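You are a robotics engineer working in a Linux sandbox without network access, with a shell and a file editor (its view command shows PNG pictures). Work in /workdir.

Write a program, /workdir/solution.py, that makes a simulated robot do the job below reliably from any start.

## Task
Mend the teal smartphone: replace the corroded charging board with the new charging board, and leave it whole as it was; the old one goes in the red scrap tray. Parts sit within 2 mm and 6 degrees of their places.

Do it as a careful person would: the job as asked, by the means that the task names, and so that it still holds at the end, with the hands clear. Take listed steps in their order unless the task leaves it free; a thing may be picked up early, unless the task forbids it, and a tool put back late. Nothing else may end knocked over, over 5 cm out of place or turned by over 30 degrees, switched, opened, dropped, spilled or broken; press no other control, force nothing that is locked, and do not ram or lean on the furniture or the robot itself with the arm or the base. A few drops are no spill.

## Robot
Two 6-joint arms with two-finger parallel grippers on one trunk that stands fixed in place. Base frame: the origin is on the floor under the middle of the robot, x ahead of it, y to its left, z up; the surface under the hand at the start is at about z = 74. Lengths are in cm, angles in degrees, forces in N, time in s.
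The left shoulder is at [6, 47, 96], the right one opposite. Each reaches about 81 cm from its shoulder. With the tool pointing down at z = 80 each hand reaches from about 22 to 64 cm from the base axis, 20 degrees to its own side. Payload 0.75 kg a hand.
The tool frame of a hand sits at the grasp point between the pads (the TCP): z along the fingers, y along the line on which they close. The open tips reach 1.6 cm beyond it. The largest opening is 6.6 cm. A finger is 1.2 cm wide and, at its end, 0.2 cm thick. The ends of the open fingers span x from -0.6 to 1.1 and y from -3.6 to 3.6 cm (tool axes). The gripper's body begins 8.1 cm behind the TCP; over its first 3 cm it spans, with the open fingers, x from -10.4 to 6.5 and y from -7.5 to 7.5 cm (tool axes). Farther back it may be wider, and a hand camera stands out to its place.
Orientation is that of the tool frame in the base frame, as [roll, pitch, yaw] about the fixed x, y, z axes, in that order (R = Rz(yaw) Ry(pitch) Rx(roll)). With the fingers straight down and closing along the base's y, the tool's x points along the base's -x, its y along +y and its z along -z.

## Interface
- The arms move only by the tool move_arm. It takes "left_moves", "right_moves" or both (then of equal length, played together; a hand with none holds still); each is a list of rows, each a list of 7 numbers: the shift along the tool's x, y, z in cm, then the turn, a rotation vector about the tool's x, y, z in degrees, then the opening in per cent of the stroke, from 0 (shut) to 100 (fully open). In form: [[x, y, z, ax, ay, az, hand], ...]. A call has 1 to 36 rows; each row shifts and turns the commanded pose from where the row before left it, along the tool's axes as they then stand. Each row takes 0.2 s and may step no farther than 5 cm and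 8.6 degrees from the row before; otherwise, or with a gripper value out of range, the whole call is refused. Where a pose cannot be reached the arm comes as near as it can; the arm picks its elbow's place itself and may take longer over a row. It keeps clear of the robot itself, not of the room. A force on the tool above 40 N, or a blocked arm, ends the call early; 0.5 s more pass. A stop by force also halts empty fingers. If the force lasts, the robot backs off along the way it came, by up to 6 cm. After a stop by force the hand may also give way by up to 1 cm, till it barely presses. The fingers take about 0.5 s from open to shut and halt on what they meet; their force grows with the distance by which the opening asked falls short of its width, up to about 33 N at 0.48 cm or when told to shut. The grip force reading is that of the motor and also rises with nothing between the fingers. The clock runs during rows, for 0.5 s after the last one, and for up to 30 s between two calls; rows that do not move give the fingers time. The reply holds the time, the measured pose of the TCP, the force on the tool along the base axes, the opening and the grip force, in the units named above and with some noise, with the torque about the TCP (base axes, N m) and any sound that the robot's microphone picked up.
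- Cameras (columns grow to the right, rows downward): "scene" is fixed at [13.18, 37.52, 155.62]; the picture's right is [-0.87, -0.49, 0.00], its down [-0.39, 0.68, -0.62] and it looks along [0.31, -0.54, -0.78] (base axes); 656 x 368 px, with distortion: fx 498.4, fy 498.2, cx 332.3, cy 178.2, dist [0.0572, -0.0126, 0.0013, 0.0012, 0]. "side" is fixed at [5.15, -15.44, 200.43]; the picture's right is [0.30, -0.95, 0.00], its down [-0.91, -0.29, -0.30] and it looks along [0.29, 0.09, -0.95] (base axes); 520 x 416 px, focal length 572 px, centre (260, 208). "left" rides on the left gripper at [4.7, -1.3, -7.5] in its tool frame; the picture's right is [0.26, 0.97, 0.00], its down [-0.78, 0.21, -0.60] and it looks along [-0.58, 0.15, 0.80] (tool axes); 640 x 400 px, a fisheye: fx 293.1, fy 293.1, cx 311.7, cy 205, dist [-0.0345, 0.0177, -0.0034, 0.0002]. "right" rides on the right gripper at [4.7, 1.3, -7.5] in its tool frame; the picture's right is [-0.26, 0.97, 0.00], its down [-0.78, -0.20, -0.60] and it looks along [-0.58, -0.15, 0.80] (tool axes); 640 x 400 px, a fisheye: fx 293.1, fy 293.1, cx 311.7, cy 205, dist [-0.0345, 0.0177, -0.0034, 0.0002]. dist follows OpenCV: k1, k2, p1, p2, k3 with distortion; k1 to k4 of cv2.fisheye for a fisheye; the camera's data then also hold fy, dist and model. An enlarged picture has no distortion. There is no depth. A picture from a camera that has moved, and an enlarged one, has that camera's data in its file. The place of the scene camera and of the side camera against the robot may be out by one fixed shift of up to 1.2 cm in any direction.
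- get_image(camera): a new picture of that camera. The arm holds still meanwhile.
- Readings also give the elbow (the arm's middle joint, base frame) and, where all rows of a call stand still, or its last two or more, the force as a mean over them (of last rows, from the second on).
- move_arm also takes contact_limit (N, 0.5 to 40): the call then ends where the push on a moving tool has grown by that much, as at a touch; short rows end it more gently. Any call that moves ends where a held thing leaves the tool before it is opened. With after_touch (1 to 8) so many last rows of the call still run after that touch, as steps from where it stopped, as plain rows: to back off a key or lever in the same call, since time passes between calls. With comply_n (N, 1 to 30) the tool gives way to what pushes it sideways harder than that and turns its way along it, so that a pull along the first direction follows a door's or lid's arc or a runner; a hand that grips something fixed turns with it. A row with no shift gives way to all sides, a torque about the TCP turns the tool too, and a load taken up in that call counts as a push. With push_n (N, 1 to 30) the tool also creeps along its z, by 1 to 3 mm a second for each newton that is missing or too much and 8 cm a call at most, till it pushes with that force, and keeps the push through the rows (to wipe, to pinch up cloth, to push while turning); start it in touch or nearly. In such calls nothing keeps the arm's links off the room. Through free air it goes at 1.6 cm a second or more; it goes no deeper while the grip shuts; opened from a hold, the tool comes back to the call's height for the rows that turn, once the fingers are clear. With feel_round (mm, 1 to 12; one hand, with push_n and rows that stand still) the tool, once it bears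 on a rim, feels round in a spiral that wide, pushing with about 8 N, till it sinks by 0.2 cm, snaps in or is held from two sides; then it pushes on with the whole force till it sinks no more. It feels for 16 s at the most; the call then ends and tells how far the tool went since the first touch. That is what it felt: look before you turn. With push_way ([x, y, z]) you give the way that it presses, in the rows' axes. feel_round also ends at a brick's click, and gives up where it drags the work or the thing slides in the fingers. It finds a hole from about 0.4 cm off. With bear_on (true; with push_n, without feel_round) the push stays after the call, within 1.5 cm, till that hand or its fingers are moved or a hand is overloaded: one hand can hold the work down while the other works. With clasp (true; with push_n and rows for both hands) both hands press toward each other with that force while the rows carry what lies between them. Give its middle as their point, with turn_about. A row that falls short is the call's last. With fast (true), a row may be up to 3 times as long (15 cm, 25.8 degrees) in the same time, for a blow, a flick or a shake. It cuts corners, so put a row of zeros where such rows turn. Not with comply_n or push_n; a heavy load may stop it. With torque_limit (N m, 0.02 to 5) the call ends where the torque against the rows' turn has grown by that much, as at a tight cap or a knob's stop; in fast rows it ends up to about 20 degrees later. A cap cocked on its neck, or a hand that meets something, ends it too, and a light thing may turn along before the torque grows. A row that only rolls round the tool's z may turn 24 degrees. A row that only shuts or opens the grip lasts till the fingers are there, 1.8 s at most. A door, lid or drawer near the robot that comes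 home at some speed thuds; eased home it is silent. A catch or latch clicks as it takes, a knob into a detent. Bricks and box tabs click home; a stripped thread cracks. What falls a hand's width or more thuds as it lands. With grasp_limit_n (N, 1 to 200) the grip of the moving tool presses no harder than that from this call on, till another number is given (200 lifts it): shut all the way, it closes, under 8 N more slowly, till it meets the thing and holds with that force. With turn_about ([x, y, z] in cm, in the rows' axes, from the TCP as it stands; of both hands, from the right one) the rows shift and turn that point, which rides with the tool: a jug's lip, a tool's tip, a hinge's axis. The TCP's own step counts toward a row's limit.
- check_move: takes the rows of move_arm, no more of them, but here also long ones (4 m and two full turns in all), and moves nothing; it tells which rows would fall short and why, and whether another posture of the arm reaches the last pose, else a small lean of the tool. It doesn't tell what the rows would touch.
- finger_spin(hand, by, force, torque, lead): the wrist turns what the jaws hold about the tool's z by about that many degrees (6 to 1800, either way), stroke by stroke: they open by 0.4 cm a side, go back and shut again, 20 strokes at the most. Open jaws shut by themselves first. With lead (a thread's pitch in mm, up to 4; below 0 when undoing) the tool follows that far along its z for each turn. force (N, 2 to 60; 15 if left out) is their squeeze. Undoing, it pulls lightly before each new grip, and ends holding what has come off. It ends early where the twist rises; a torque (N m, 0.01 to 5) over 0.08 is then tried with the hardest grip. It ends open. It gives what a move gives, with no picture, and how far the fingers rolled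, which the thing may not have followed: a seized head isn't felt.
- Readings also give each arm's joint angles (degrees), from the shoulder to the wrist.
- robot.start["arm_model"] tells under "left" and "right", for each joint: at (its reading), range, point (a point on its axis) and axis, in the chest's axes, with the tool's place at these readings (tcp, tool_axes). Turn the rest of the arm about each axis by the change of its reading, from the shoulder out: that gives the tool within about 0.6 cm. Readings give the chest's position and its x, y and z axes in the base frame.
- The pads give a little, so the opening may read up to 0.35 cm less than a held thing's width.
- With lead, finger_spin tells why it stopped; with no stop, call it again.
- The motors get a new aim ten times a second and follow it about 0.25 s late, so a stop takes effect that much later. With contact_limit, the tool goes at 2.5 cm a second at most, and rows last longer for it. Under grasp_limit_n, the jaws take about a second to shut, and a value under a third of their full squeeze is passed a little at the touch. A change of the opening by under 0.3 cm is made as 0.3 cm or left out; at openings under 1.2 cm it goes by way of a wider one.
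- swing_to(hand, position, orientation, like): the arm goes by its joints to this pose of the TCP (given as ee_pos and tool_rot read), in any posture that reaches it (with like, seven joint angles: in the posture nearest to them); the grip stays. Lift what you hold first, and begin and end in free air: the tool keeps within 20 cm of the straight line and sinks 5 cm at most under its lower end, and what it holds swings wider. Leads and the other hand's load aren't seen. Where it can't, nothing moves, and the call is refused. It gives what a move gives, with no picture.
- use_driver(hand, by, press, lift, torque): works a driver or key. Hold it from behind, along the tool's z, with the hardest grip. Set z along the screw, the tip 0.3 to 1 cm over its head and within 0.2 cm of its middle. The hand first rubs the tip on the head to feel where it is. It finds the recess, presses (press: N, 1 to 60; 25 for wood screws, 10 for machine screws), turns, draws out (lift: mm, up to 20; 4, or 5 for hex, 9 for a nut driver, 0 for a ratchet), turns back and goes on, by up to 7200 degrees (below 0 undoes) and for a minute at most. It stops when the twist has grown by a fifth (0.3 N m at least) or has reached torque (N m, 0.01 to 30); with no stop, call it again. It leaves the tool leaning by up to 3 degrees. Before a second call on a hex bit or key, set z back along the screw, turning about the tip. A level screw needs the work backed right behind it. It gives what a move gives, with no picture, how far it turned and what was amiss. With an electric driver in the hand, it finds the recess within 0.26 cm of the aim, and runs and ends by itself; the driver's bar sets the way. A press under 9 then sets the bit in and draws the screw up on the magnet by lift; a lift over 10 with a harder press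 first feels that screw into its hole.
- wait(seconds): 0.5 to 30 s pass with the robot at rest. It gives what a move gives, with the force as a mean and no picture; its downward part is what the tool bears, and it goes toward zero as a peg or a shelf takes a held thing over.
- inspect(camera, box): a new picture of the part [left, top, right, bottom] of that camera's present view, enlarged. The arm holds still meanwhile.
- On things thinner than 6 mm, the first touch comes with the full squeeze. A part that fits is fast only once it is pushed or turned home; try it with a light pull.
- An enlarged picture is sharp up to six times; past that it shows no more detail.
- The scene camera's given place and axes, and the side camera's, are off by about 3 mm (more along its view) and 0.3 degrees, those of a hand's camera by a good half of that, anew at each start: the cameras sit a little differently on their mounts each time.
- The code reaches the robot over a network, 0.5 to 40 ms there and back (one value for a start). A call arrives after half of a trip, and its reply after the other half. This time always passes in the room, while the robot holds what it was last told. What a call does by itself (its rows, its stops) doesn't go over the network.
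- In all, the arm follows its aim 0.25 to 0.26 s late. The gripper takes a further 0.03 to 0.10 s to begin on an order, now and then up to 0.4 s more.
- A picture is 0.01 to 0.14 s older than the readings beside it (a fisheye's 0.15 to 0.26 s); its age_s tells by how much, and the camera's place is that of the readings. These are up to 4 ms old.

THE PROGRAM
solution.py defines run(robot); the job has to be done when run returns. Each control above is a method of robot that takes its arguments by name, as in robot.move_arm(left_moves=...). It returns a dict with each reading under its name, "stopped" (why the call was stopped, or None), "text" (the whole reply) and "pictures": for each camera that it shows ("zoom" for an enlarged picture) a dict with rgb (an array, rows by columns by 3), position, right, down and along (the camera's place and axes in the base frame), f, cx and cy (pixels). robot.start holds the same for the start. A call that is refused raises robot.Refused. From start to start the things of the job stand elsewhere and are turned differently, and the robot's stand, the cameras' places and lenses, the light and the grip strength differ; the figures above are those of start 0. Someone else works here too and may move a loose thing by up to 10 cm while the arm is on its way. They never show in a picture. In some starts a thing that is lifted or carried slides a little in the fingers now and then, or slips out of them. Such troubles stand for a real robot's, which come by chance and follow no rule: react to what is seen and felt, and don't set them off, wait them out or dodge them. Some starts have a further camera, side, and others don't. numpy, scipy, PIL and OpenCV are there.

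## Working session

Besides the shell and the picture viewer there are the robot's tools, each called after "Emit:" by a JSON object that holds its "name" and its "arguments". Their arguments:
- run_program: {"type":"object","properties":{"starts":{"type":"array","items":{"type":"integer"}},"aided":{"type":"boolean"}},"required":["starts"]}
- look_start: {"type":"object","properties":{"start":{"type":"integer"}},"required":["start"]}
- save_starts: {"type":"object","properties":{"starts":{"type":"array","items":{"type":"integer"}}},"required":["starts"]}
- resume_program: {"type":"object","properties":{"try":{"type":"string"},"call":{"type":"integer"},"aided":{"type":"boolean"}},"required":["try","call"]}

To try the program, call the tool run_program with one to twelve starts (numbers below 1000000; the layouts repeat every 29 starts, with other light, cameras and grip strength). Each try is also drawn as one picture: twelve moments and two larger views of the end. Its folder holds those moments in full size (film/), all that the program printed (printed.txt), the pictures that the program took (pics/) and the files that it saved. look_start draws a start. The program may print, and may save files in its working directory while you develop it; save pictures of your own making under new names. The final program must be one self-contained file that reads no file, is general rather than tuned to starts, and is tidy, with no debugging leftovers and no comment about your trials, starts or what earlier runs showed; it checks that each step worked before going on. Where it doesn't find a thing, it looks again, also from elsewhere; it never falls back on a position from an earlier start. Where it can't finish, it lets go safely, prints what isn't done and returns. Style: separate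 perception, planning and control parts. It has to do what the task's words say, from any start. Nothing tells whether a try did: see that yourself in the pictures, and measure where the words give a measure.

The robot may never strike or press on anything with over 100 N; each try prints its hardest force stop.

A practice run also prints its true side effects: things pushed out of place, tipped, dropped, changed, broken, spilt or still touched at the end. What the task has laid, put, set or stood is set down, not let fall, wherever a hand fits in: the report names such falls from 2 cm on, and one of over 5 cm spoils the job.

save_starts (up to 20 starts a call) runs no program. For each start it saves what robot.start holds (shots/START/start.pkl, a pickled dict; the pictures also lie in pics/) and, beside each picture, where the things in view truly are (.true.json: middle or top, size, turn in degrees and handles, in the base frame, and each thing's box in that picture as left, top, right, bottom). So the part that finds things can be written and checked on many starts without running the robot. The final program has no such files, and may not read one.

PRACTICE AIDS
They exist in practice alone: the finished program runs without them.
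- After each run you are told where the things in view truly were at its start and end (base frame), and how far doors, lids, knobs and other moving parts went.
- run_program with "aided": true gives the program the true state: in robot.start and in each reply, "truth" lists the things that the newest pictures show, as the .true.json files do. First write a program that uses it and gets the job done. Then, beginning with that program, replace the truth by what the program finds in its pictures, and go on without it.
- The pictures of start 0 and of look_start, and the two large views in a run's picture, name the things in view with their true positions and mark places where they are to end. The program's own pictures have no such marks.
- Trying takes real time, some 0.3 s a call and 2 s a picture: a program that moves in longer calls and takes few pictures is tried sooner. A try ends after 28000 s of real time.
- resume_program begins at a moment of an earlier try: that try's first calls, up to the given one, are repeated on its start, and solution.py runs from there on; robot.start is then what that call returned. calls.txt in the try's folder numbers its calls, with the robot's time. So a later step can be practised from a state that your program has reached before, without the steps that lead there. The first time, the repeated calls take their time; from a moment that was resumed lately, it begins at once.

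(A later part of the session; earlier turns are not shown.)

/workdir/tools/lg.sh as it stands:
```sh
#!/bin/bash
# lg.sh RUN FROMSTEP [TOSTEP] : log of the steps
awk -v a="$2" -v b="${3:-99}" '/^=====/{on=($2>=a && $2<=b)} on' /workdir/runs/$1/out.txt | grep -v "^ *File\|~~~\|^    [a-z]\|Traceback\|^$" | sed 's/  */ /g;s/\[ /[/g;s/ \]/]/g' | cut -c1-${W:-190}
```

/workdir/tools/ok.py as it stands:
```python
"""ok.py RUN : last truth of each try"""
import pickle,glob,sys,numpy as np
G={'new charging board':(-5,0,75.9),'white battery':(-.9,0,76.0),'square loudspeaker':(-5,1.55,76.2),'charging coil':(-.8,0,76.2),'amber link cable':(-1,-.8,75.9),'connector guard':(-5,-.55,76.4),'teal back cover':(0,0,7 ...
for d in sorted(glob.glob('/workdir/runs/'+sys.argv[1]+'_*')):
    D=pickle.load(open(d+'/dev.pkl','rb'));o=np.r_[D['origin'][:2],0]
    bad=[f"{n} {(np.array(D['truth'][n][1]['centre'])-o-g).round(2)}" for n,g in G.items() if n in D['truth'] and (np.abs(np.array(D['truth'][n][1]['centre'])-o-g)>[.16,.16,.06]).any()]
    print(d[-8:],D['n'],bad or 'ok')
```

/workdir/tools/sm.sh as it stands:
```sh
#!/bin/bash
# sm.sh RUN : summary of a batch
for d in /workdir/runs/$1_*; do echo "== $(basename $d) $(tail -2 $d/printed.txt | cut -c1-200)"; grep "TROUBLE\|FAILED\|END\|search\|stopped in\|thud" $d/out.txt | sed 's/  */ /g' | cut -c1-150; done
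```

Emit:
{"name": "run_program", "arguments": {"starts": [154,155,156,163,164,166,167,168,169,170,171,165], "aided": true}}

```text
start 154: the program ran to its end; ended at 743 s after 679 calls; force stops 0; side effects: none; picture: runs/039_start154/film.png
truly, at the start (base frame, cm): new charging board middle [43.0, 8.0, 75.3], turned -90.0 degrees; smartphone frame middle [48.8, -4.5, 76.0], turned -90.0 degrees; teal back cover middle [48.8, -4.5, 76.3], turned -90.0 degrees; scrap top [53.5, 9.5, 74.4], turned -90.0 degrees; display module middle [45.5, -31.2, 75.3], turned -90.0 degrees; earpiece capsule middle [45.5, -37.3, 75.3], turned -90.0 degrees; red scrap tray middle [53.5, 9.5, 75.1], turned -90.0 degrees; round loudspeaker middle [56.0, -31.2, 75.4], turned -90.0 degrees; white torch lamp middle [45.5, -42.0, 75.4], turned -90.0 degrees; grey chassis middle [58.0, -39.0, 75.7], turned -90.0 degrees
truly, at the end (base frame, cm): new charging board middle [43.8, -4.5, 75.9], turned -90.0 degrees; white battery middle [47.9, -4.5, 76.0], turned -90.0 degrees; square loudspeaker middle [43.8, -3.0, 76.2], turned -90.0 degrees; charging coil middle [48.0, -4.5, 76.2], turned -90.0 degrees; smartphone frame middle [48.8, -4.5, 76.0], turned -90.0 degrees; amber link cable middle [47.8, -5.3, 75.9], turned -89.0 degrees; connector guard middle [43.8, -5.1, 76.4], turned -90.0 degrees; teal back cover middle [48.8, -4.5, 76.3], turned -90.0 degrees; corroded charging board middle [52.6, 11.8, 74.6], turned -90.0 degrees; scrap top [53.5, 9.5, 74.4], turned -90.0 degrees; earpiece capsule middle [45.5, -37.3, 75.3], turned -90.0 degrees; white torch lamp middle [45.5, -42.0, 75.4], turned -90.0 degrees; display module middle [45.5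, -31.2, 75.3], turned -90.0 degrees; rubber keypad middle [45.5, -48.0, 75.4], turned -90.0 degrees; round loudspeaker middle [56.0, -31.2, 75.4], turned -90.0 degrees; grey chassis middle [58.0, -39.0, 75.7], turned -90.0 degrees

start 155: the program ran to its end; ended at 737 s after 662 calls; force stops 0; side effects: none; picture: runs/039_start155/film.png
truly, at the start (base frame, cm): new charging board middle [43.0, 8.0, 75.3], turned -90.0 degrees; smartphone frame middle [48.8, -4.5, 76.0], turned -90.0 degrees; teal back cover middle [48.8, -4.5, 76.3], turned -90.0 degrees; scrap top [53.5, 9.5, 74.4], turned -90.0 degrees; display module middle [45.5, -31.2, 75.3], turned -90.0 degrees; earpiece capsule middle [45.5, -37.3, 75.3], turned -90.0 degrees; red scrap tray middle [53.5, 9.5, 75.1], turned -90.0 degrees; round loudspeaker middle [56.0, -31.2, 75.4], turned -90.0 degrees; white torch lamp middle [45.5, -42.0, 75.4], turned -90.0 degrees; grey chassis middle [58.0, -39.0, 75.7], turned -90.0 degrees; rubber keypad middle [45.5, -48.0, 75.4], turned -90.0 degrees; smartphone leaflet middle [76.4, -7.0, 87.3], turned -95.0 degrees; front housing middle [58.0, -48.0, 75.6], turned -90.0 degrees
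truly, at the end (base frame, cm): new charging board middle [43.8, -4.5, 75.9], turned -90.0 degrees; white battery middle [47.9, -4.5, 76.0], turned -90.0 degrees; charging coil middle [48.0, -4.5, 76.2], turned -90.0 degrees; smartphone frame middle [48.8, -4.5, 76.0], turned -90.0 degrees; amber link cable middle [47.8, -5.3, 75.9], turned -90.0 degrees; connector guard middle [43.8, -5.1, 76.4], turned -90.0 degrees; teal back cover middle [48.8, -4.5, 76.3], turned -90.0 degrees; corroded charging board middle [54.6, 11.4, 74.6], turned -119.0 degrees; scrap top [53.5, 9.5, 74.4], turned -90.0 degrees; earpiece capsule middle [45.5, -37.3, 75.3], turned -90.0 degrees; white torch lamp middle [45.5, -42.0, 75.4], turned -90.0 degrees; display module middle [45.5, -31.2, 75.3], turned -90.0 degrees; rubber keypad middle [45.5, -48.0, 75.4], turned -90.0 degrees; round loudspeaker middle [56.0, -31.2, 75.4], turned -90.0 degrees; grey chassis middle [58.0, -39.0, 75.7], turned -90.0 degrees; front housing middle [58.0, -48.0, 75.6], turned -90.0 degrees

start 156: the program ran to its end; ended at 777 s after 672 calls; force stops 0; side effects: none; picture: runs/039_start156/film.png
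truly, at the start (base frame, cm): new charging board middle [43.0, 8.0, 75.3], turned -90.0 degrees; smartphone frame middle [48.8, -4.5, 76.0], turned -90.0 degrees; teal back cover middle [48.8, -4.5, 76.3], turned -90.0 degrees; scrap top [52.9, 8.0, 74.4], turned 126.0 degrees; display module middle [45.5, -31.2, 75.3], turned -90.0 degrees; earpiece capsule middle [45.5, -37.3, 75.3], turned -90.0 degrees; round loudspeaker middle [56.0, -31.2, 75.4], turned -90.0 degrees; white torch lamp middle [45.5, -42.0, 75.4], turned -90.0 degrees; grey chassis middle [58.0, -39.0, 75.7], turned -90.0 degrees; rubber keypad middle [45.5, -48.0, 75.4], turned -90.0 degrees; red scrap tray middle [52.9, 8.0, 75.1], turned 126.0 degrees; smartphone leaflet middle [73.8, -6.1, 87.3], turned -97.0 degrees; front housing middle [58.0, -48.0, 75.6], turned -90.0 degrees
truly, at the end (base frame, cm): new charging board middle [43.8, -4.5, 75.9], turned -90.0 degrees; white battery middle [47.9, -4.5, 76.0], turned -90.0 degrees; square loudspeaker middle [43.8, -3.0, 76.2], turned -90.0 degrees; charging coil middle [48.0, -4.5, 76.2], turned -91.0 degrees; smartphone frame middle [48.8, -4.5, 76.0], turned -90.0 degrees; amber link cable middle [47.8, -5.3, 75.9], turned -90.0 degrees; connector guard middle [43.8, -5.1, 76.4], turned -90.0 degrees; teal back cover middle [48.8, -4.5, 76.3], turned -90.0 degrees; corroded charging board middle [53.1, 9.2, 74.6], turned -150.0 degrees; scrap top [52.9, 8.0, 74.4], turned 126.0 degrees; earpiece capsule middle [45.5, -37.3, 75.3], turned -90.0 degrees; white torch lamp middle [45.5, -42.0, 75.4], turned -90.0 degrees; display module middle [45.5, -31.2, 75.3], turned -90.0 degrees; rubber keypad middle [45.5, -48.0, 75.4], turned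 -90.0 degrees; round loudspeaker middle [56.0, -31.2, 75.4], turned -90.0 degrees; grey chassis middle [58.0, -39.0, 75.7], turned -90.0 degrees

start 163: the program ran to its end; ended at 658 s after 580 calls; force stops 0; side effects: none; picture: runs/039_start163/film.png
truly, at the start (base frame, cm): new charging board middle [38.0, 13.0, 75.3], turned -90.0 degrees; smartphone frame middle [43.8, 0.5, 76.0], turned -90.0 degrees; teal back cover middle [43.8, 0.5, 76.3], turned -90.0 degrees; scrap top [49.7, 12.4, 74.4], turned -112.0 degrees; display module middle [40.5, -26.2, 75.3], turned -90.0 degrees; earpiece capsule middle [40.5, -32.3, 75.3], turned -90.0 degrees; round loudspeaker middle [51.0, -26.2, 75.4], turned -90.0 degrees; white torch lamp middle [40.5, -37.0, 75.4], turned -90.0 degrees; red scrap tray middle [49.7, 12.4, 75.1], turned -112.0 degrees; grey chassis middle [53.0, -34.0, 75.7], turned -90.0 degrees; rubber keypad middle [40.5, -43.0, 75.4], turned -90.0 degrees; smartphone leaflet middle [72.1, -3.2, 87.3], turned -84.0 degrees
truly, at the end (base frame, cm): new charging board middle [38.8, 0.5, 75.9], turned -91.0 degrees; white battery middle [42.9, 0.5, 76.0], turned -90.0 degrees; charging coil middle [43.0, 0.6, 76.2], turned -90.0 degrees; smartphone frame middle [43.8, 0.5, 76.0], turned -90.0 degrees; amber link cable middle [42.8, -0.3, 75.9], turned -90.0 degrees; teal back cover middle [43.8, 0.5, 76.3], turned -90.0 degrees; corroded charging board middle [50.2, 12.6, 74.6], turned -85.0 degrees; scrap top [49.7, 12.4, 74.4], turned -112.0 degrees; white torch lamp middle [40.5, -37.0, 75.4], turned -90.0 degrees; rubber keypad middle [40.5, -43.0, 75.4], turned -90.0 degrees; earpiece capsule middle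 [40.5, -32.3, 75.3], turned -90.0 degrees; display module middle [40.5, -26.2, 75.3], turned -90.0 degrees; grey chassis middle [53.0, -34.0, 75.7], turned -90.0 degrees; round loudspeaker middle [51.0, -26.2, 75.4], turned -90.0 degrees; front housing middle [53.0, -43.0, 75.6], turned -90.0 degrees; red scrap tray middle [49.7, 12.4, 75.1], turned -112.0 degrees

start 164: the program ran to its end; ended at 870 s after 768 calls; force stops 0; side effects: none; picture: runs/039_start164/film.png
truly, at the start (base frame, cm): new charging board middle [43.0, 3.0, 75.3], turned -90.0 degrees; smartphone frame middle [48.8, -9.5, 76.0], turned -90.0 degrees; teal back cover middle [48.8, -9.5, 76.3], turned -90.0 degrees; scrap top [52.5, 6.2, 74.4], turned -94.0 degrees; display module middle [45.5, -36.2, 75.3], turned -90.0 degrees; red scrap tray middle [52.5, 6.2, 75.1], turned -94.0 degrees; earpiece capsule middle [45.5, -42.3, 75.3], turned -90.0 degrees; round loudspeaker middle [56.0, -36.2, 75.4], turned -90.0 degrees; white torch lamp middle [45.5, -47.0, 75.4], turned -90.0 degrees; grey chassis middle [58.0, -44.0, 75.7], turned -90.0 degrees; smartphone leaflet middle [75.5, -13.5, 87.3], turned -72.0 degrees; rubber keypad middle [45.5, -53.0, 75.4], turned -90.0 degrees
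truly, at the end (base frame, cm): new charging board middle [43.8, -9.5, 75.9], turned -91.0 degrees; white battery middle [47.9, -9.5, 76.0], turned -90.0 degrees; square loudspeaker middle [43.8, -8.0, 76.2], turned -91.0 degrees; charging coil middle [48.0, -9.4, 76.2], turned -90.0 degrees; smartphone frame middle [48.8, -9.5, 76.0], turned -90.0 degrees; amber link cable middle [47.8, -10.3, 75.9], turned -90.0 degrees; connector guard middle [43.8, -10.1, 76.4], turned -92.0 degrees; teal back cover middle [48.8, -9.5, 76.3], turned -90.0 degrees; corroded charging board middle [53.9, 5.9, 74.6], turned -120.0 degrees; scrap top [52.5, 6.2, 74.4], turned -94.0 degrees; display module middle [45.5, -36.2, 75.3], turned -90.0 degrees; earpiece capsule middle [45.5, -42.3, 75.3], turned -90.0 degrees; white torch lamp middle [45.5, -47.0, 75.4], turned -90.0 degrees; rubber keypad middle [45.5, -53.0, 75.4], turned -90.0 degrees; round loudspeaker middle [56.0, -36.2, 75.4], turned -90.0 degrees; grey chassis middle [58.0, -44.0, 75.7], turned -90.0 degrees

start 166: the program ran to its end; ended at 718 s after 643 calls; force stops 0; side effects: none; picture: runs/039_start166/film.png
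truly, at the start (base frame, cm): new charging board middle [43.0, 8.0, 75.3], turned -90.0 degrees; smartphone frame middle [48.8, -4.5, 76.0], turned -90.0 degrees; teal back cover middle [48.8, -4.5, 76.3], turned -90.0 degrees; scrap top [53.5, 9.5, 74.4], turned -90.0 degrees; display module middle [45.5, -31.2, 75.3], turned -90.0 degrees; earpiece capsule middle [45.5, -37.3, 75.3], turned -90.0 degrees; round loudspeaker middle [56.0, -31.2, 75.4], turned -90.0 degrees; white torch lamp middle [45.5, -42.0, 75.4], turned -90.0 degrees; red scrap tray middle [53.5, 9.5, 75.1], turned -90.0 degrees; grey chassis middle [58.0, -39.0, 75.7], turned -90.0 degrees; rubber keypad middle [45.5, -48.0, 75.4], turned -90.0 degrees; front housing middle [58.0, -48.0, 75.6], turned -90.0 degrees; smartphone leaflet middle [77.3, -7.0, 87.3], turned -97.0 degrees
truly, at the end (base frame, cm): new charging board middle [43.8, -4.5, 75.9], turned -90.0 degrees; white battery middle [47.9, -4.5, 76.0], turned -90.0 degrees; square loudspeaker middle [43.8, -3.0, 76.2], turned -90.0 degrees; charging coil middle [48.0, -4.5, 76.2], turned -90.0 degrees; smartphone frame middle [48.8, -4.5, 76.0], turned -90.0 degrees; amber link cable middle [47.8, -5.3, 75.9], turned -90.0 degrees; connector guard middle [43.8, -5.1, 76.4], turned -90.0 degrees; teal back cover middle [48.8, -4.5, 76.3], turned -90.0 degrees; corroded charging board middle [52.3, 10.9, 74.6], turned -89.0 degrees; scrap top [53.5, 9.5, 74.4], turned -90.0 degrees; earpiece capsule middle [45.5, -37.3, 75.3], turned -90.0 degrees; white torch lamp middle [45.5, -42.0, 75.4], turned -90.0 degrees; display module middle [45.5, -31.2, 75.3], turned -90.0 degrees; rubber keypad middle [45.5, -48.0, 75.4], turned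 -90.0 degrees; round loudspeaker middle [56.0, -31.2, 75.4], turned -90.0 degrees; grey chassis middle [58.0, -39.0, 75.7], turned -90.0 degrees

start 167: the program ran to its end; ended at 687 s after 608 calls; force stops 0; side effects: none; picture: runs/039_start167/film.png
truly, at the start (base frame, cm): new charging board middle [43.0, 3.0, 75.3], turned -90.0 degrees; smartphone frame middle [48.8, -9.5, 76.0], turned -90.0 degrees; teal back cover middle [48.8, -9.5, 76.3], turned -90.0 degrees; scrap top [52.6, 2.9, 74.4], turned -56.0 degrees; display module middle [45.5, -36.2, 75.3], turned -90.0 degrees; red scrap tray middle [52.6, 2.9, 75.1], turned -56.0 degrees; earpiece capsule middle [45.5, -42.3, 75.3], turned -90.0 degrees; round loudspeaker middle [56.0, -36.2, 75.4], turned -90.0 degrees; white torch lamp middle [45.5, -47.0, 75.4], turned -90.0 degrees; grey chassis middle [58.0, -44.0, 75.7], turned -90.0 degrees; smartphone leaflet middle [75.2, -12.6, 87.3], turned -96.0 degrees; rubber keypad middle [45.5, -53.0, 75.4], turned -90.0 degrees
truly, at the end (base frame, cm): new charging board middle [43.8, -9.5, 75.9], turned -90.0 degrees; smartphone frame middle [48.8, -9.5, 76.0], turned -90.0 degrees; teal back cover middle [48.8, -9.5, 76.3], turned -90.0 degrees; scrap top [52.7, 3.2, 74.4], turned -56.0 degrees; display module middle [45.5, -36.2, 75.3], turned -90.0 degrees; earpiece capsule middle [45.5, -42.3, 75.3], turned -90.0 degrees; white torch lamp middle [45.5, -47.0, 75.4], turned -90.0 degrees; rubber keypad middle [45.5, -53.0, 75.4], turned -90.0 degrees; round loudspeaker middle [56.0, -36.2, 75.4], turned -90.0 degrees; grey chassis middle [58.0, -44.0, 75.7], turned -90.0 degrees; front housing middle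 [58.0, -53.0, 75.6], turned -90.0 degrees; red scrap tray middle [52.7, 3.2, 75.1], turned -56.0 degrees

start 168: the program ran to its end; ended at 731 s after 644 calls; force stops 0; side effects: none; picture: runs/039_start168/film.png
truly, at the start (base frame, cm): new charging board middle [38.0, 8.0, 75.3], turned -90.0 degrees; smartphone frame middle [43.8, -4.5, 76.0], turned -90.0 degrees; teal back cover middle [43.8, -4.5, 76.3], turned -90.0 degrees; scrap top [47.9, 8.3, 74.4], turned 152.0 degrees; display module middle [40.5, -31.2, 75.3], turned -90.0 degrees; red scrap tray middle [47.9, 8.3, 75.1], turned 152.0 degrees; round loudspeaker middle [51.0, -31.2, 75.4], turned -90.0 degrees; earpiece capsule middle [40.5, -37.3, 75.3], turned -90.0 degrees; white torch lamp middle [40.5, -42.0, 75.4], turned -90.0 degrees; smartphone leaflet middle [70.6, -7.4, 87.3], turned -98.0 degrees; grey chassis middle [53.0, -39.0, 75.7], turned -90.0 degrees
truly, at the end (base frame, cm): new charging board middle [38.8, -4.5, 75.9], turned -90.0 degrees; white battery middle [42.9, -4.5, 76.0], turned -90.0 degrees; square loudspeaker middle [38.8, -2.9, 76.2], turned -90.0 degrees; charging coil middle [43.0, -4.5, 76.2], turned -90.0 degrees; smartphone frame middle [43.8, -4.5, 76.0], turned -90.0 degrees; amber link cable middle [42.8, -5.3, 75.9], turned -90.0 degrees; connector guard middle [38.8, -5.0, 76.4], turned -90.0 degrees; teal back cover middle [43.8, -4.5, 76.3], turned -90.0 degrees; corroded charging board middle [47.9, 9.1, 74.6], turned -121.0 degrees; scrap top [48.1, 8.1, 74.4], turned 152.0 degrees; earpiece capsule middle [40.5, -37.3, 75.3], turned -90.0 degrees; white torch lamp middle [40.5, -42.0, 75.4], turned -90.0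 degrees; display module middle [40.5, -31.2, 75.3], turned -90.0 degrees; rubber keypad middle [40.5, -48.0, 75.4], turned -90.0 degrees; round loudspeaker middle [51.0, -31.2, 75.4], turned -90.0 degrees; grey chassis middle [53.0, -39.0, 75.7], turned -90.0 degrees

start 169: the program ran to its end; ended at 722 s after 631 calls; force stops 0; side effects: none; picture: runs/039_start169/film.png
truly, at the start (base frame, cm): new charging board middle [38.0, 13.0, 75.3], turned -90.0 degrees; smartphone frame middle [43.8, 0.5, 76.0], turned -90.0 degrees; teal back cover middle [43.8, 0.5, 76.3], turned -90.0 degrees; scrap top [48.5, 14.5, 74.4], turned -90.0 degrees; display module middle [40.5, -26.2, 75.3], turned -90.0 degrees; red scrap tray middle [48.5, 14.5, 75.1], turned -90.0 degrees; round loudspeaker middle [51.0, -26.2, 75.4], turned -90.0 degrees; earpiece capsule middle [40.5, -32.3, 75.3], turned -90.0 degrees; white torch lamp middle [40.5, -37.0, 75.4], turned -90.0 degrees; smartphone leaflet middle [71.2, -3.5, 87.3], turned -84.0 degrees; grey chassis middle [53.0, -34.0, 75.7], turned -90.0 degrees; rubber keypad middle [40.5, -43.0, 75.4], turned -90.0 degrees
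truly, at the end (base frame, cm): new charging board middle [38.8, 0.5, 75.9], turned -90.0 degrees; white battery middle [42.9, 0.5, 76.0], turned -90.0 degrees; square loudspeaker middle [38.8, 2.0, 76.2], turned -89.0 degrees; charging coil middle [43.0, 0.5, 76.2], turned -90.0 degrees; smartphone frame middle [43.8, 0.5, 76.0], turned -90.0 degrees; amber link cable middle [42.8, -0.3, 75.9], turned -90.0 degrees; connector guard middle [38.8, -0.1, 76.4], turned -90.0 degrees; teal back cover middle [43.8, 0.5, 76.3], turned -90.0 degrees; corroded charging board middle [48.5, 14.3, 74.6], turned -89.0 degrees; scrap top [48.5, 14.4, 74.4], turned -90.0 degrees; white torch lamp middle [40.5, -37.0, 75.4], turned -90.0 degrees; rubber keypad middle [40.5, -43.0, 75.4], turned -90.0 degrees; earpiece capsule middle [40.5, -32.3, 75.3], turned -90.0 degrees; display module middle [40.5, -26.2, 75.3], turned -90.0 degrees; grey chassis middle [53.0, -34.0, 75.7], turned -90.0 degrees; front housing middle [53.0, -43.0, 75.6], turned -90.0 degrees

start 170: the program ran to its end; ended at 711 s after 615 calls; force stops 0; side effects: none; picture: runs/039_start170/film.png
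truly, at the start (base frame, cm): new charging board middle [43.0, 8.0, 75.3], turned -90.0 degrees; smartphone frame middle [48.8, -4.5, 76.0], turned -90.0 degrees; teal back cover middle [48.8, -4.5, 76.3], turned -90.0 degrees; scrap top [53.5, 9.5, 74.4], turned -90.0 degrees; display module middle [45.5, -31.2, 75.3], turned -90.0 degrees; red scrap tray middle [53.5, 9.5, 75.1], turned -90.0 degrees; earpiece capsule middle [45.5, -37.3, 75.3], turned -90.0 degrees
truly, at the end (base frame, cm): new charging board middle [43.8, -4.5, 75.9], turned -90.0 degrees; white battery middle [47.9, -4.5, 76.0], turned -90.0 degrees; square loudspeaker middle [43.8, -2.9, 76.2], turned -91.0 degrees; charging coil middle [48.0, -4.5, 76.2], turned -90.0 degrees; smartphone frame middle [48.8, -4.5, 75.9], turned -90.0 degrees; amber link cable middle [47.8, -5.3, 75.9], turned -90.0 degrees; connector guard middle [43.8, -5.1, 76.4], turned -90.0 degrees; teal back cover middle [48.8, -4.5, 76.3], turned -90.0 degrees; corroded charging board middle [53.9, 9.3, 74.6], turned -90.0 degrees; scrap top [53.5, 9.5, 74.4], turned -90.0 degrees; earpiece capsule middle [45.5, -37.3, 75.3], turned -90.0 degrees; white torch lamp middle [45.5, -42.0, 75.4], turned -90.0 degrees; display module middle [45.5, -31.2, 75.3], turned -90.0 degrees; rubber keypad middle [45.5, -48.0, 75.4], turned -90.0 degrees; round loudspeaker middle [56.0, -31.2, 75.4], turned -90.0 degrees; grey chassis middle [58.0, -39.0, 75.7], turned -90.0 degrees

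start 171: the program ran to its end; ended at 711 s after 621 calls; force stops 0; side effects: none; picture: runs/039_start171/film.png
truly, at the start (base frame, cm): new charging board middle [38.0, 8.0, 75.3], turned -90.0 degrees; smartphone frame middle [43.8, -4.5, 76.0], turned -90.0 degrees; teal back cover middle [43.8, -4.5, 76.3], turned -90.0 degrees; scrap top [48.5, 9.5, 74.4], turned -90.0 degrees; red scrap tray middle [48.5, 9.5, 75.1], turned -90.0 degrees; display module middle [40.5, -31.2, 75.3], turned -90.0 degrees; round loudspeaker middle [51.0, -31.2, 75.4], turned -90.0 degrees; earpiece capsule middle [40.5, -37.3, 75.3], turned -90.0 degrees; smartphone leaflet middle [67.2, -4.7, 87.3], turned -92.0 degrees; white torch lamp middle [40.5, -42.0, 75.4], turned -90.0 degrees; grey chassis middle [53.0, -39.0, 75.7], turned -90.0 degrees
truly, at the end (base frame, cm): new charging board middle [38.8, -4.5, 75.9], turned -90.0 degrees; white battery middle [42.9, -4.5, 76.0], turned -90.0 degrees; square loudspeaker middle [38.8, -2.9, 76.2], turned -90.0 degrees; charging coil middle [43.0, -4.4, 76.2], turned -90.0 degrees; smartphone frame middle [43.8, -4.5, 76.0], turned -90.0 degrees; amber link cable middle [42.8, -5.3, 75.9], turned -90.0 degrees; connector guard middle [38.8, -5.0, 76.4], turned -90.0 degrees; teal back cover middle [43.8, -4.5, 76.3], turned -90.0 degrees; corroded charging board middle [48.6, 9.3, 74.6], turned -120.0 degrees; scrap top [48.5, 9.5, 74.4], turned -90.0 degrees; earpiece capsule middle [40.5, -37.3, 75.3], turned -90.0 degrees; white torch lamp middle [40.5, -42.0, 75.4], turned -90.0 degrees; display module middle [40.5, -31.2, 75.3], turned -90.0 degrees; rubber keypad middle [40.5, -48.0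, 75.4], turned -90.0 degrees; round loudspeaker middle [51.0, -31.2, 75.4], turned -90.0 degrees; grey chassis middle [53.0, -39.0, 75.7], turned -90.0 degrees

start 165: the program ran to its end; ended at 662 s after 598 calls; force stops 0; side effects: none; picture: runs/039_start165/film.png
truly, at the start (base frame, cm): new charging board middle [48.0, -2.0, 75.3], turned -90.0 degrees; smartphone frame middle [53.8, -14.5, 76.0], turned -90.0 degrees; teal back cover middle [53.8, -14.5, 76.3], turned -90.0 degrees; scrap top [57.2, -2.6, 74.4], turned 174.0 degrees; red scrap tray middle [57.2, -2.6, 75.1], turned 174.0 degrees; display module middle [50.5, -41.2, 75.3], turned -90.0 degrees; earpiece capsule middle [50.5, -47.3, 75.3], turned -90.0 degrees; round loudspeaker middle [61.0, -41.2, 75.4], turned -90.0 degrees
truly, at the end (base frame, cm): new charging board middle [48.8, -14.5, 75.9], turned -90.0 degrees; smartphone frame middle [53.8, -14.5, 76.0], turned -90.0 degrees; teal back cover middle [53.8, -14.5, 76.3], turned -90.0 degrees; corroded charging board middle [56.6, -1.2, 74.6], turned -30.0 degrees; scrap top [57.2, -2.6, 74.4], turned 174.0 degrees; display module middle [50.5, -41.2, 75.3], turned -90.0 degrees; earpiece capsule middle [50.5, -47.3, 75.3], turned -90.0 degrees; white torch lamp middle [50.5, -52.0, 75.4], turned -90.0 degrees; rubber keypad middle [50.5, -58.0, 75.4], turned -90.0 degrees; round loudspeaker middle [61.0, -41.2, 75.4], turned -90.0 degrees; grey chassis middle [63.0, -49.0, 75.7], turned -90.0 degrees; front housing middle [63.0, -58.0, 75.6], turned -90.0 degrees
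```

```bash
cd /workdir && tools/sm.sh 039 | grep -v search | cut -c1-110; python3 tools/ok.py 039 | cut -c1-100; cat runs/039_*/printed.txt | sort | uniq -c | sort -rn | head -5 | cut -c1-200; df -h /workdir | tail -1
```

```text
== 039_start154 
END call 676 real 1032
== 039_start155 
END call 659 real 1026
== 039_start156 
97 !! ['stopped in row 22 (right hand): the held thing left the tool; the commanded pose is now the measured o
97 TROUBLE the right arm stopped: stopped in row 22 (right hand): the held thing left the tool; the commanded 
247 TROUBLE the corroded board is not where it was
622 TROUBLE the back cover did not drop into its seat
END call 669 real 1060
== 039_start163 
229 !! ['stopped in row 11 (left hand): the held thing left the tool; the commanded pose is now the measured o
229 TROUBLE the left arm stopped: stopped in row 11 (left hand): the held thing left the tool; the commanded p
END call 577 real 958
== 039_start164 
58 !! ['stopped in row 2 (right hand): the held thing left the tool; the commanded pose is now the measured on
58 TROUBLE the right arm stopped: stopped in row 2 (right hand): the held thing left the tool; the commanded p
463 TROUBLE the fingers do not come down beside the loudspeaker
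675 TROUBLE the back cover did not drop into its seat
END call 765 real 1166
== 039_start165 
END call 595 real 891
== 039_start166 
END call 640 real 1001
== 039_start167 
END call 605 real 971
== 039_start168 
END call 641 real 978
== 039_start169 
378 TROUBLE the loudspeaker is not where it was
END call 628 real 1031
== 039_start170 
END call 612 real 1001
== 039_start171 
END call 618 real 979
start154 679 ok
start155 662 ok
start156 672 ok
start163 580 ok
start164 768 ok
start165 598 ok
start166 643 ok
start167 608 ok
start168 644 ok
start169 631 ok
start170 615 ok
start171 621 ok
/dev/vda        252G   14G   68G  17% /
```

```bash
cd /workdir && tools/lg.sh 039_start156 7 7 | grep -v "FRAME r0.1 0.00"| head -40; for s in 156 164; do tools/lg.sh 039_start$s 14 14 | grep -A8 -m1 "side" | grep -v "FRAME r0.1 0.00"; done; tools/lg.sh 039_start164 11 11 | head -30
```

```text
===== 7 put the corroded board in the scrap tray call 202 real 381 cpu 41
209 pick corroded board 0.68 [0.08 0.08 -0.61] | r tip [-5.32 -1.91 1.16] F [-10. -10. 4.] gap 1.47 off [0.5 0.1]
213 pick corroded board 0.0 [0.01 0.05 -0.01] | r tip [-5.25 -1.93 0.56] F [0. 1. -5.] gap 1.47 off [-1.7 0.3]
214 relaxed [-0.06 0.09 0.06]
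215 grip 0 0 0.77 [-0.11 0.04 0.03] | r tip [-5.13 -1.95 0.53] F [1. 1. 0.] gap 0.62 off [-1.1 -0.]
216 lift 0.45 [-0.03 0.01 0.47]
217 lift 1.0 [0.07 0.15 1.27]
221 spot check corroded board 1403 0 0
225 set corroded board 0.02 | r tip [-12.34 2.67 -1.21] F [-11. -14. 8.] gap 0.62 off [1.4 -0.1]
231 resembles corroded board 0.82
231 lies corroded board [-12.19 4.73 -1.11] 0.41 0.16
236 calibrate 0.76 [0.08 -0.03 -0.2]
241 calibrate 0.96 [0. 0. -0.]
247 resembles corroded board 0.0
247 TROUBLE the corroded board is not where it was
254 search corroded board [-15. 4. 7.] yaw 180.0 0.79 [-11.01 7.52 -1.18] 0.83 [-6. 7.66 -1.72] yaw 0.8
 T old -11,7.5,-1.2 y0 t0 z-1.4
258 resembles corroded board 0.83
264 resembles corroded board 0.84
264 pick corroded board 0.68 [-0.06 -0.01 -0.7] | l tip [-11.14 5.46 -0.58] F [10. -13. -3.] gap 2.1 off [-1.3 0.7]
267 touch 0.03 | l tip [-11.24 5.52 -1.3] F [-14. 21. 12.] gap 2.1 off [0.8 1.1]
270 eased 0.06 [0.02 0.03 -0.01] | l tip [-11.26 5.56 -1.24] F [2. -3. -5.] gap 2.1 off [-1.8 0.8]
271 grip 0 0 1.4 [0.07 0.11 -0.03] | l tip [-11.31 5.63 -1.22] F [-2. 3. -1.] gap 0.62 off [-1.6 0.3]
272 lift 0.45 [-0.03 0.06 0.36]
273 lift 1.0 [-0.07 0.1 0.85]
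280 set corroded board -0.11 | l tip [2.54 13.24 -0.78] F [-12. 11. 10.] gap 0.62 off [1. 0.1]
288 resembles corroded board 0.88
288 lies corroded board [4.41 13.89 -0.67] -59.72 0.36
 T old 4.3,13.7,-0.8 y-60 t0 z-1.0
619 side 180.0 1 [0.18 0.03 0.13] -0.09 0.4
622 side 90.0 2 [0.21 0.03 0.11] -0.16 0.57
622 check back cover True 0.0 ~ [0.2 0.03 0.11]
 T cover 0.2,0,1.1 y0 t1 z0.5
622 TROUBLE the back cover did not drop into its seat
630 pick back cover 1.07 [0.07 -0.01 -1.14] | r tip [-1.17 0.05 2.15] F [2. 5. 5.] gap 6.59 off [0.8 -0.2]
633 pick back cover 0.0 [0.03 -0.02 0.07] | r tip [-1.15 0.04 0.95] F [1. 3. 4.] gap 6.59 off [0.8 -0.1]
634 relaxed [0.06 -0.05 0.1]
672 side 180.0 1 [-0.05 0.01 0.11] -0.02 0.17
675 side 90.0 2 [0.15 0.01 0.21] 0.01 0.62
675 fit#403 COVER r0.2 0.54/412 [-0. 0. -0.] [0.6 -0.8 0.5] 0.0s
675 fit#404 COVER r0.2 0.41/310 [0. 0. 0.] [-1.2 -6.5 1.1] 0.0s
675 check back cover True 7.67 ~ [0.18 -0.07 -0.1]
 T cover 0,0,1.1 y0 t0 z0.6
675 TROUBLE the back cover did not drop into its seat
680 fit#405 HOLDER r0.7 0.41/900 [0.18 0.39 0.67] [1.1 0.4 0.1] 0.2s
===== 11 fit the loudspeaker call 452 real 688 cpu 52
456 resembles loudspeaker 0.84
460 resembles loudspeaker 0.79
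460 pick loudspeaker 0.77 [-0.09 0.04 -0.79] | r tip [-17.48 -10.49 -0.42] F [-1. -1. 6.] gap 2.9 off [0.9 0.1]
462 touch 0.3 | r tip [-17.55 -10.46 -1.23] F [-6. -6. 15.] gap 2.85 off [2. -0.1]
463 TROUBLE the fingers do not come down beside the loudspeaker
467 resembles loudspeaker 0.83
471 resembles loudspeaker 0.78
471 pick loudspeaker 0.77 [-0.01 -0.07 -0.74] | r tip [-17.55 -10.58 -0.46] F [1. -0. 5.] gap 2.9 off [0.9 0.4]
473 touch 0.28 | r tip [-17.59 -10.56 -1.25] F [-7. -10. 15.] gap 2.85 off [1.8 0.1]
477 eased 0.34 [0.01 0.02 -0.01] | r tip [-17.69 -10.45 -0.91] F [3. 3. 3.] gap 2.9 off [0.6 0.2]
478 grip 0 0 1.4 [0.06 0.02 0.04] | r tip [-17.74 -10.45 -0.96] F [0. 1. 3.] gap 1.4 off [0.6 0.2]
479 lift 0.45 [-0.1 -0.05 0.51]
480 lift 1.0 [-0.14 -0.14 1.03]
484 slide -0.01
486 seat loudspeaker [0. 0. 0.04 -0.01 0.2 0.55] ~ [-0.17 -0.21 1.74]
489 seat loudspeaker [0.01 0. 0.04 -0.01 0.21 0.46] ~ [-0.05 0.01 0.54]
495 seat loudspeaker [0.02 0. 0.04 -0.01 0.23 0.41] ~ [0.01 -0.01 0.23] ~ [0.01 -0.02 0.25]
502 side 180.0 1 [0.11 -0.06 0.] -0.22 0.01
505 side -90.0 2 [0.06 0. 0.] -0.18 0.02
505 check loudspeaker True 0.0 ~ [0.05 -0.07 0.08]
 T new -5,0,0.5 y-1 t0 z0.3 | spk -5,1.5,0.8 y-1 t0 z0.4
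```

```bash
cd /workdir && sed -n 1,12p tools/pv.py | cut -c1-200; python3 tools/pv.py 039_start164 f398 f402 f404
```

```text
"""pv.py RUN call[:fit] ... : pictures of calls, with the overlay of a fit"""
exec(open('/workdir/tools/dv.py').read())
def pics(d):
    D=pickle.load(open(d+'/dev.pkl','rb'));n0=D['n']-len(D['calls'])
    cs=[n0+i+1 for i,c in enumerate(D['calls']) if c[0] in('inspect','get_image')]
    fs=[f for f in sorted(glob.glob(d+'/pics/*.png'),key=lambda f:int(os.path.basename(f).split('_')[0])) if not os.path.basename(f).startswith('000_')]
    return D,dict(zip(cs,fs[len(fs)-len(cs):]))
def body(n): return FINGERS[n] if n in(-1,1) else globals()[n]
def replay(D,F,k):
    f=D['fits'][k];v=View(load(F[f['call']]));v.pose=f['pose'];L=lambda key:[(body(n),p) for n,p in f[key] if n!='?']
    return v,f,L('movers'),L('others'),L('vague')
def drawn(v,mv,ot,vg,M,gain=1.3):
```

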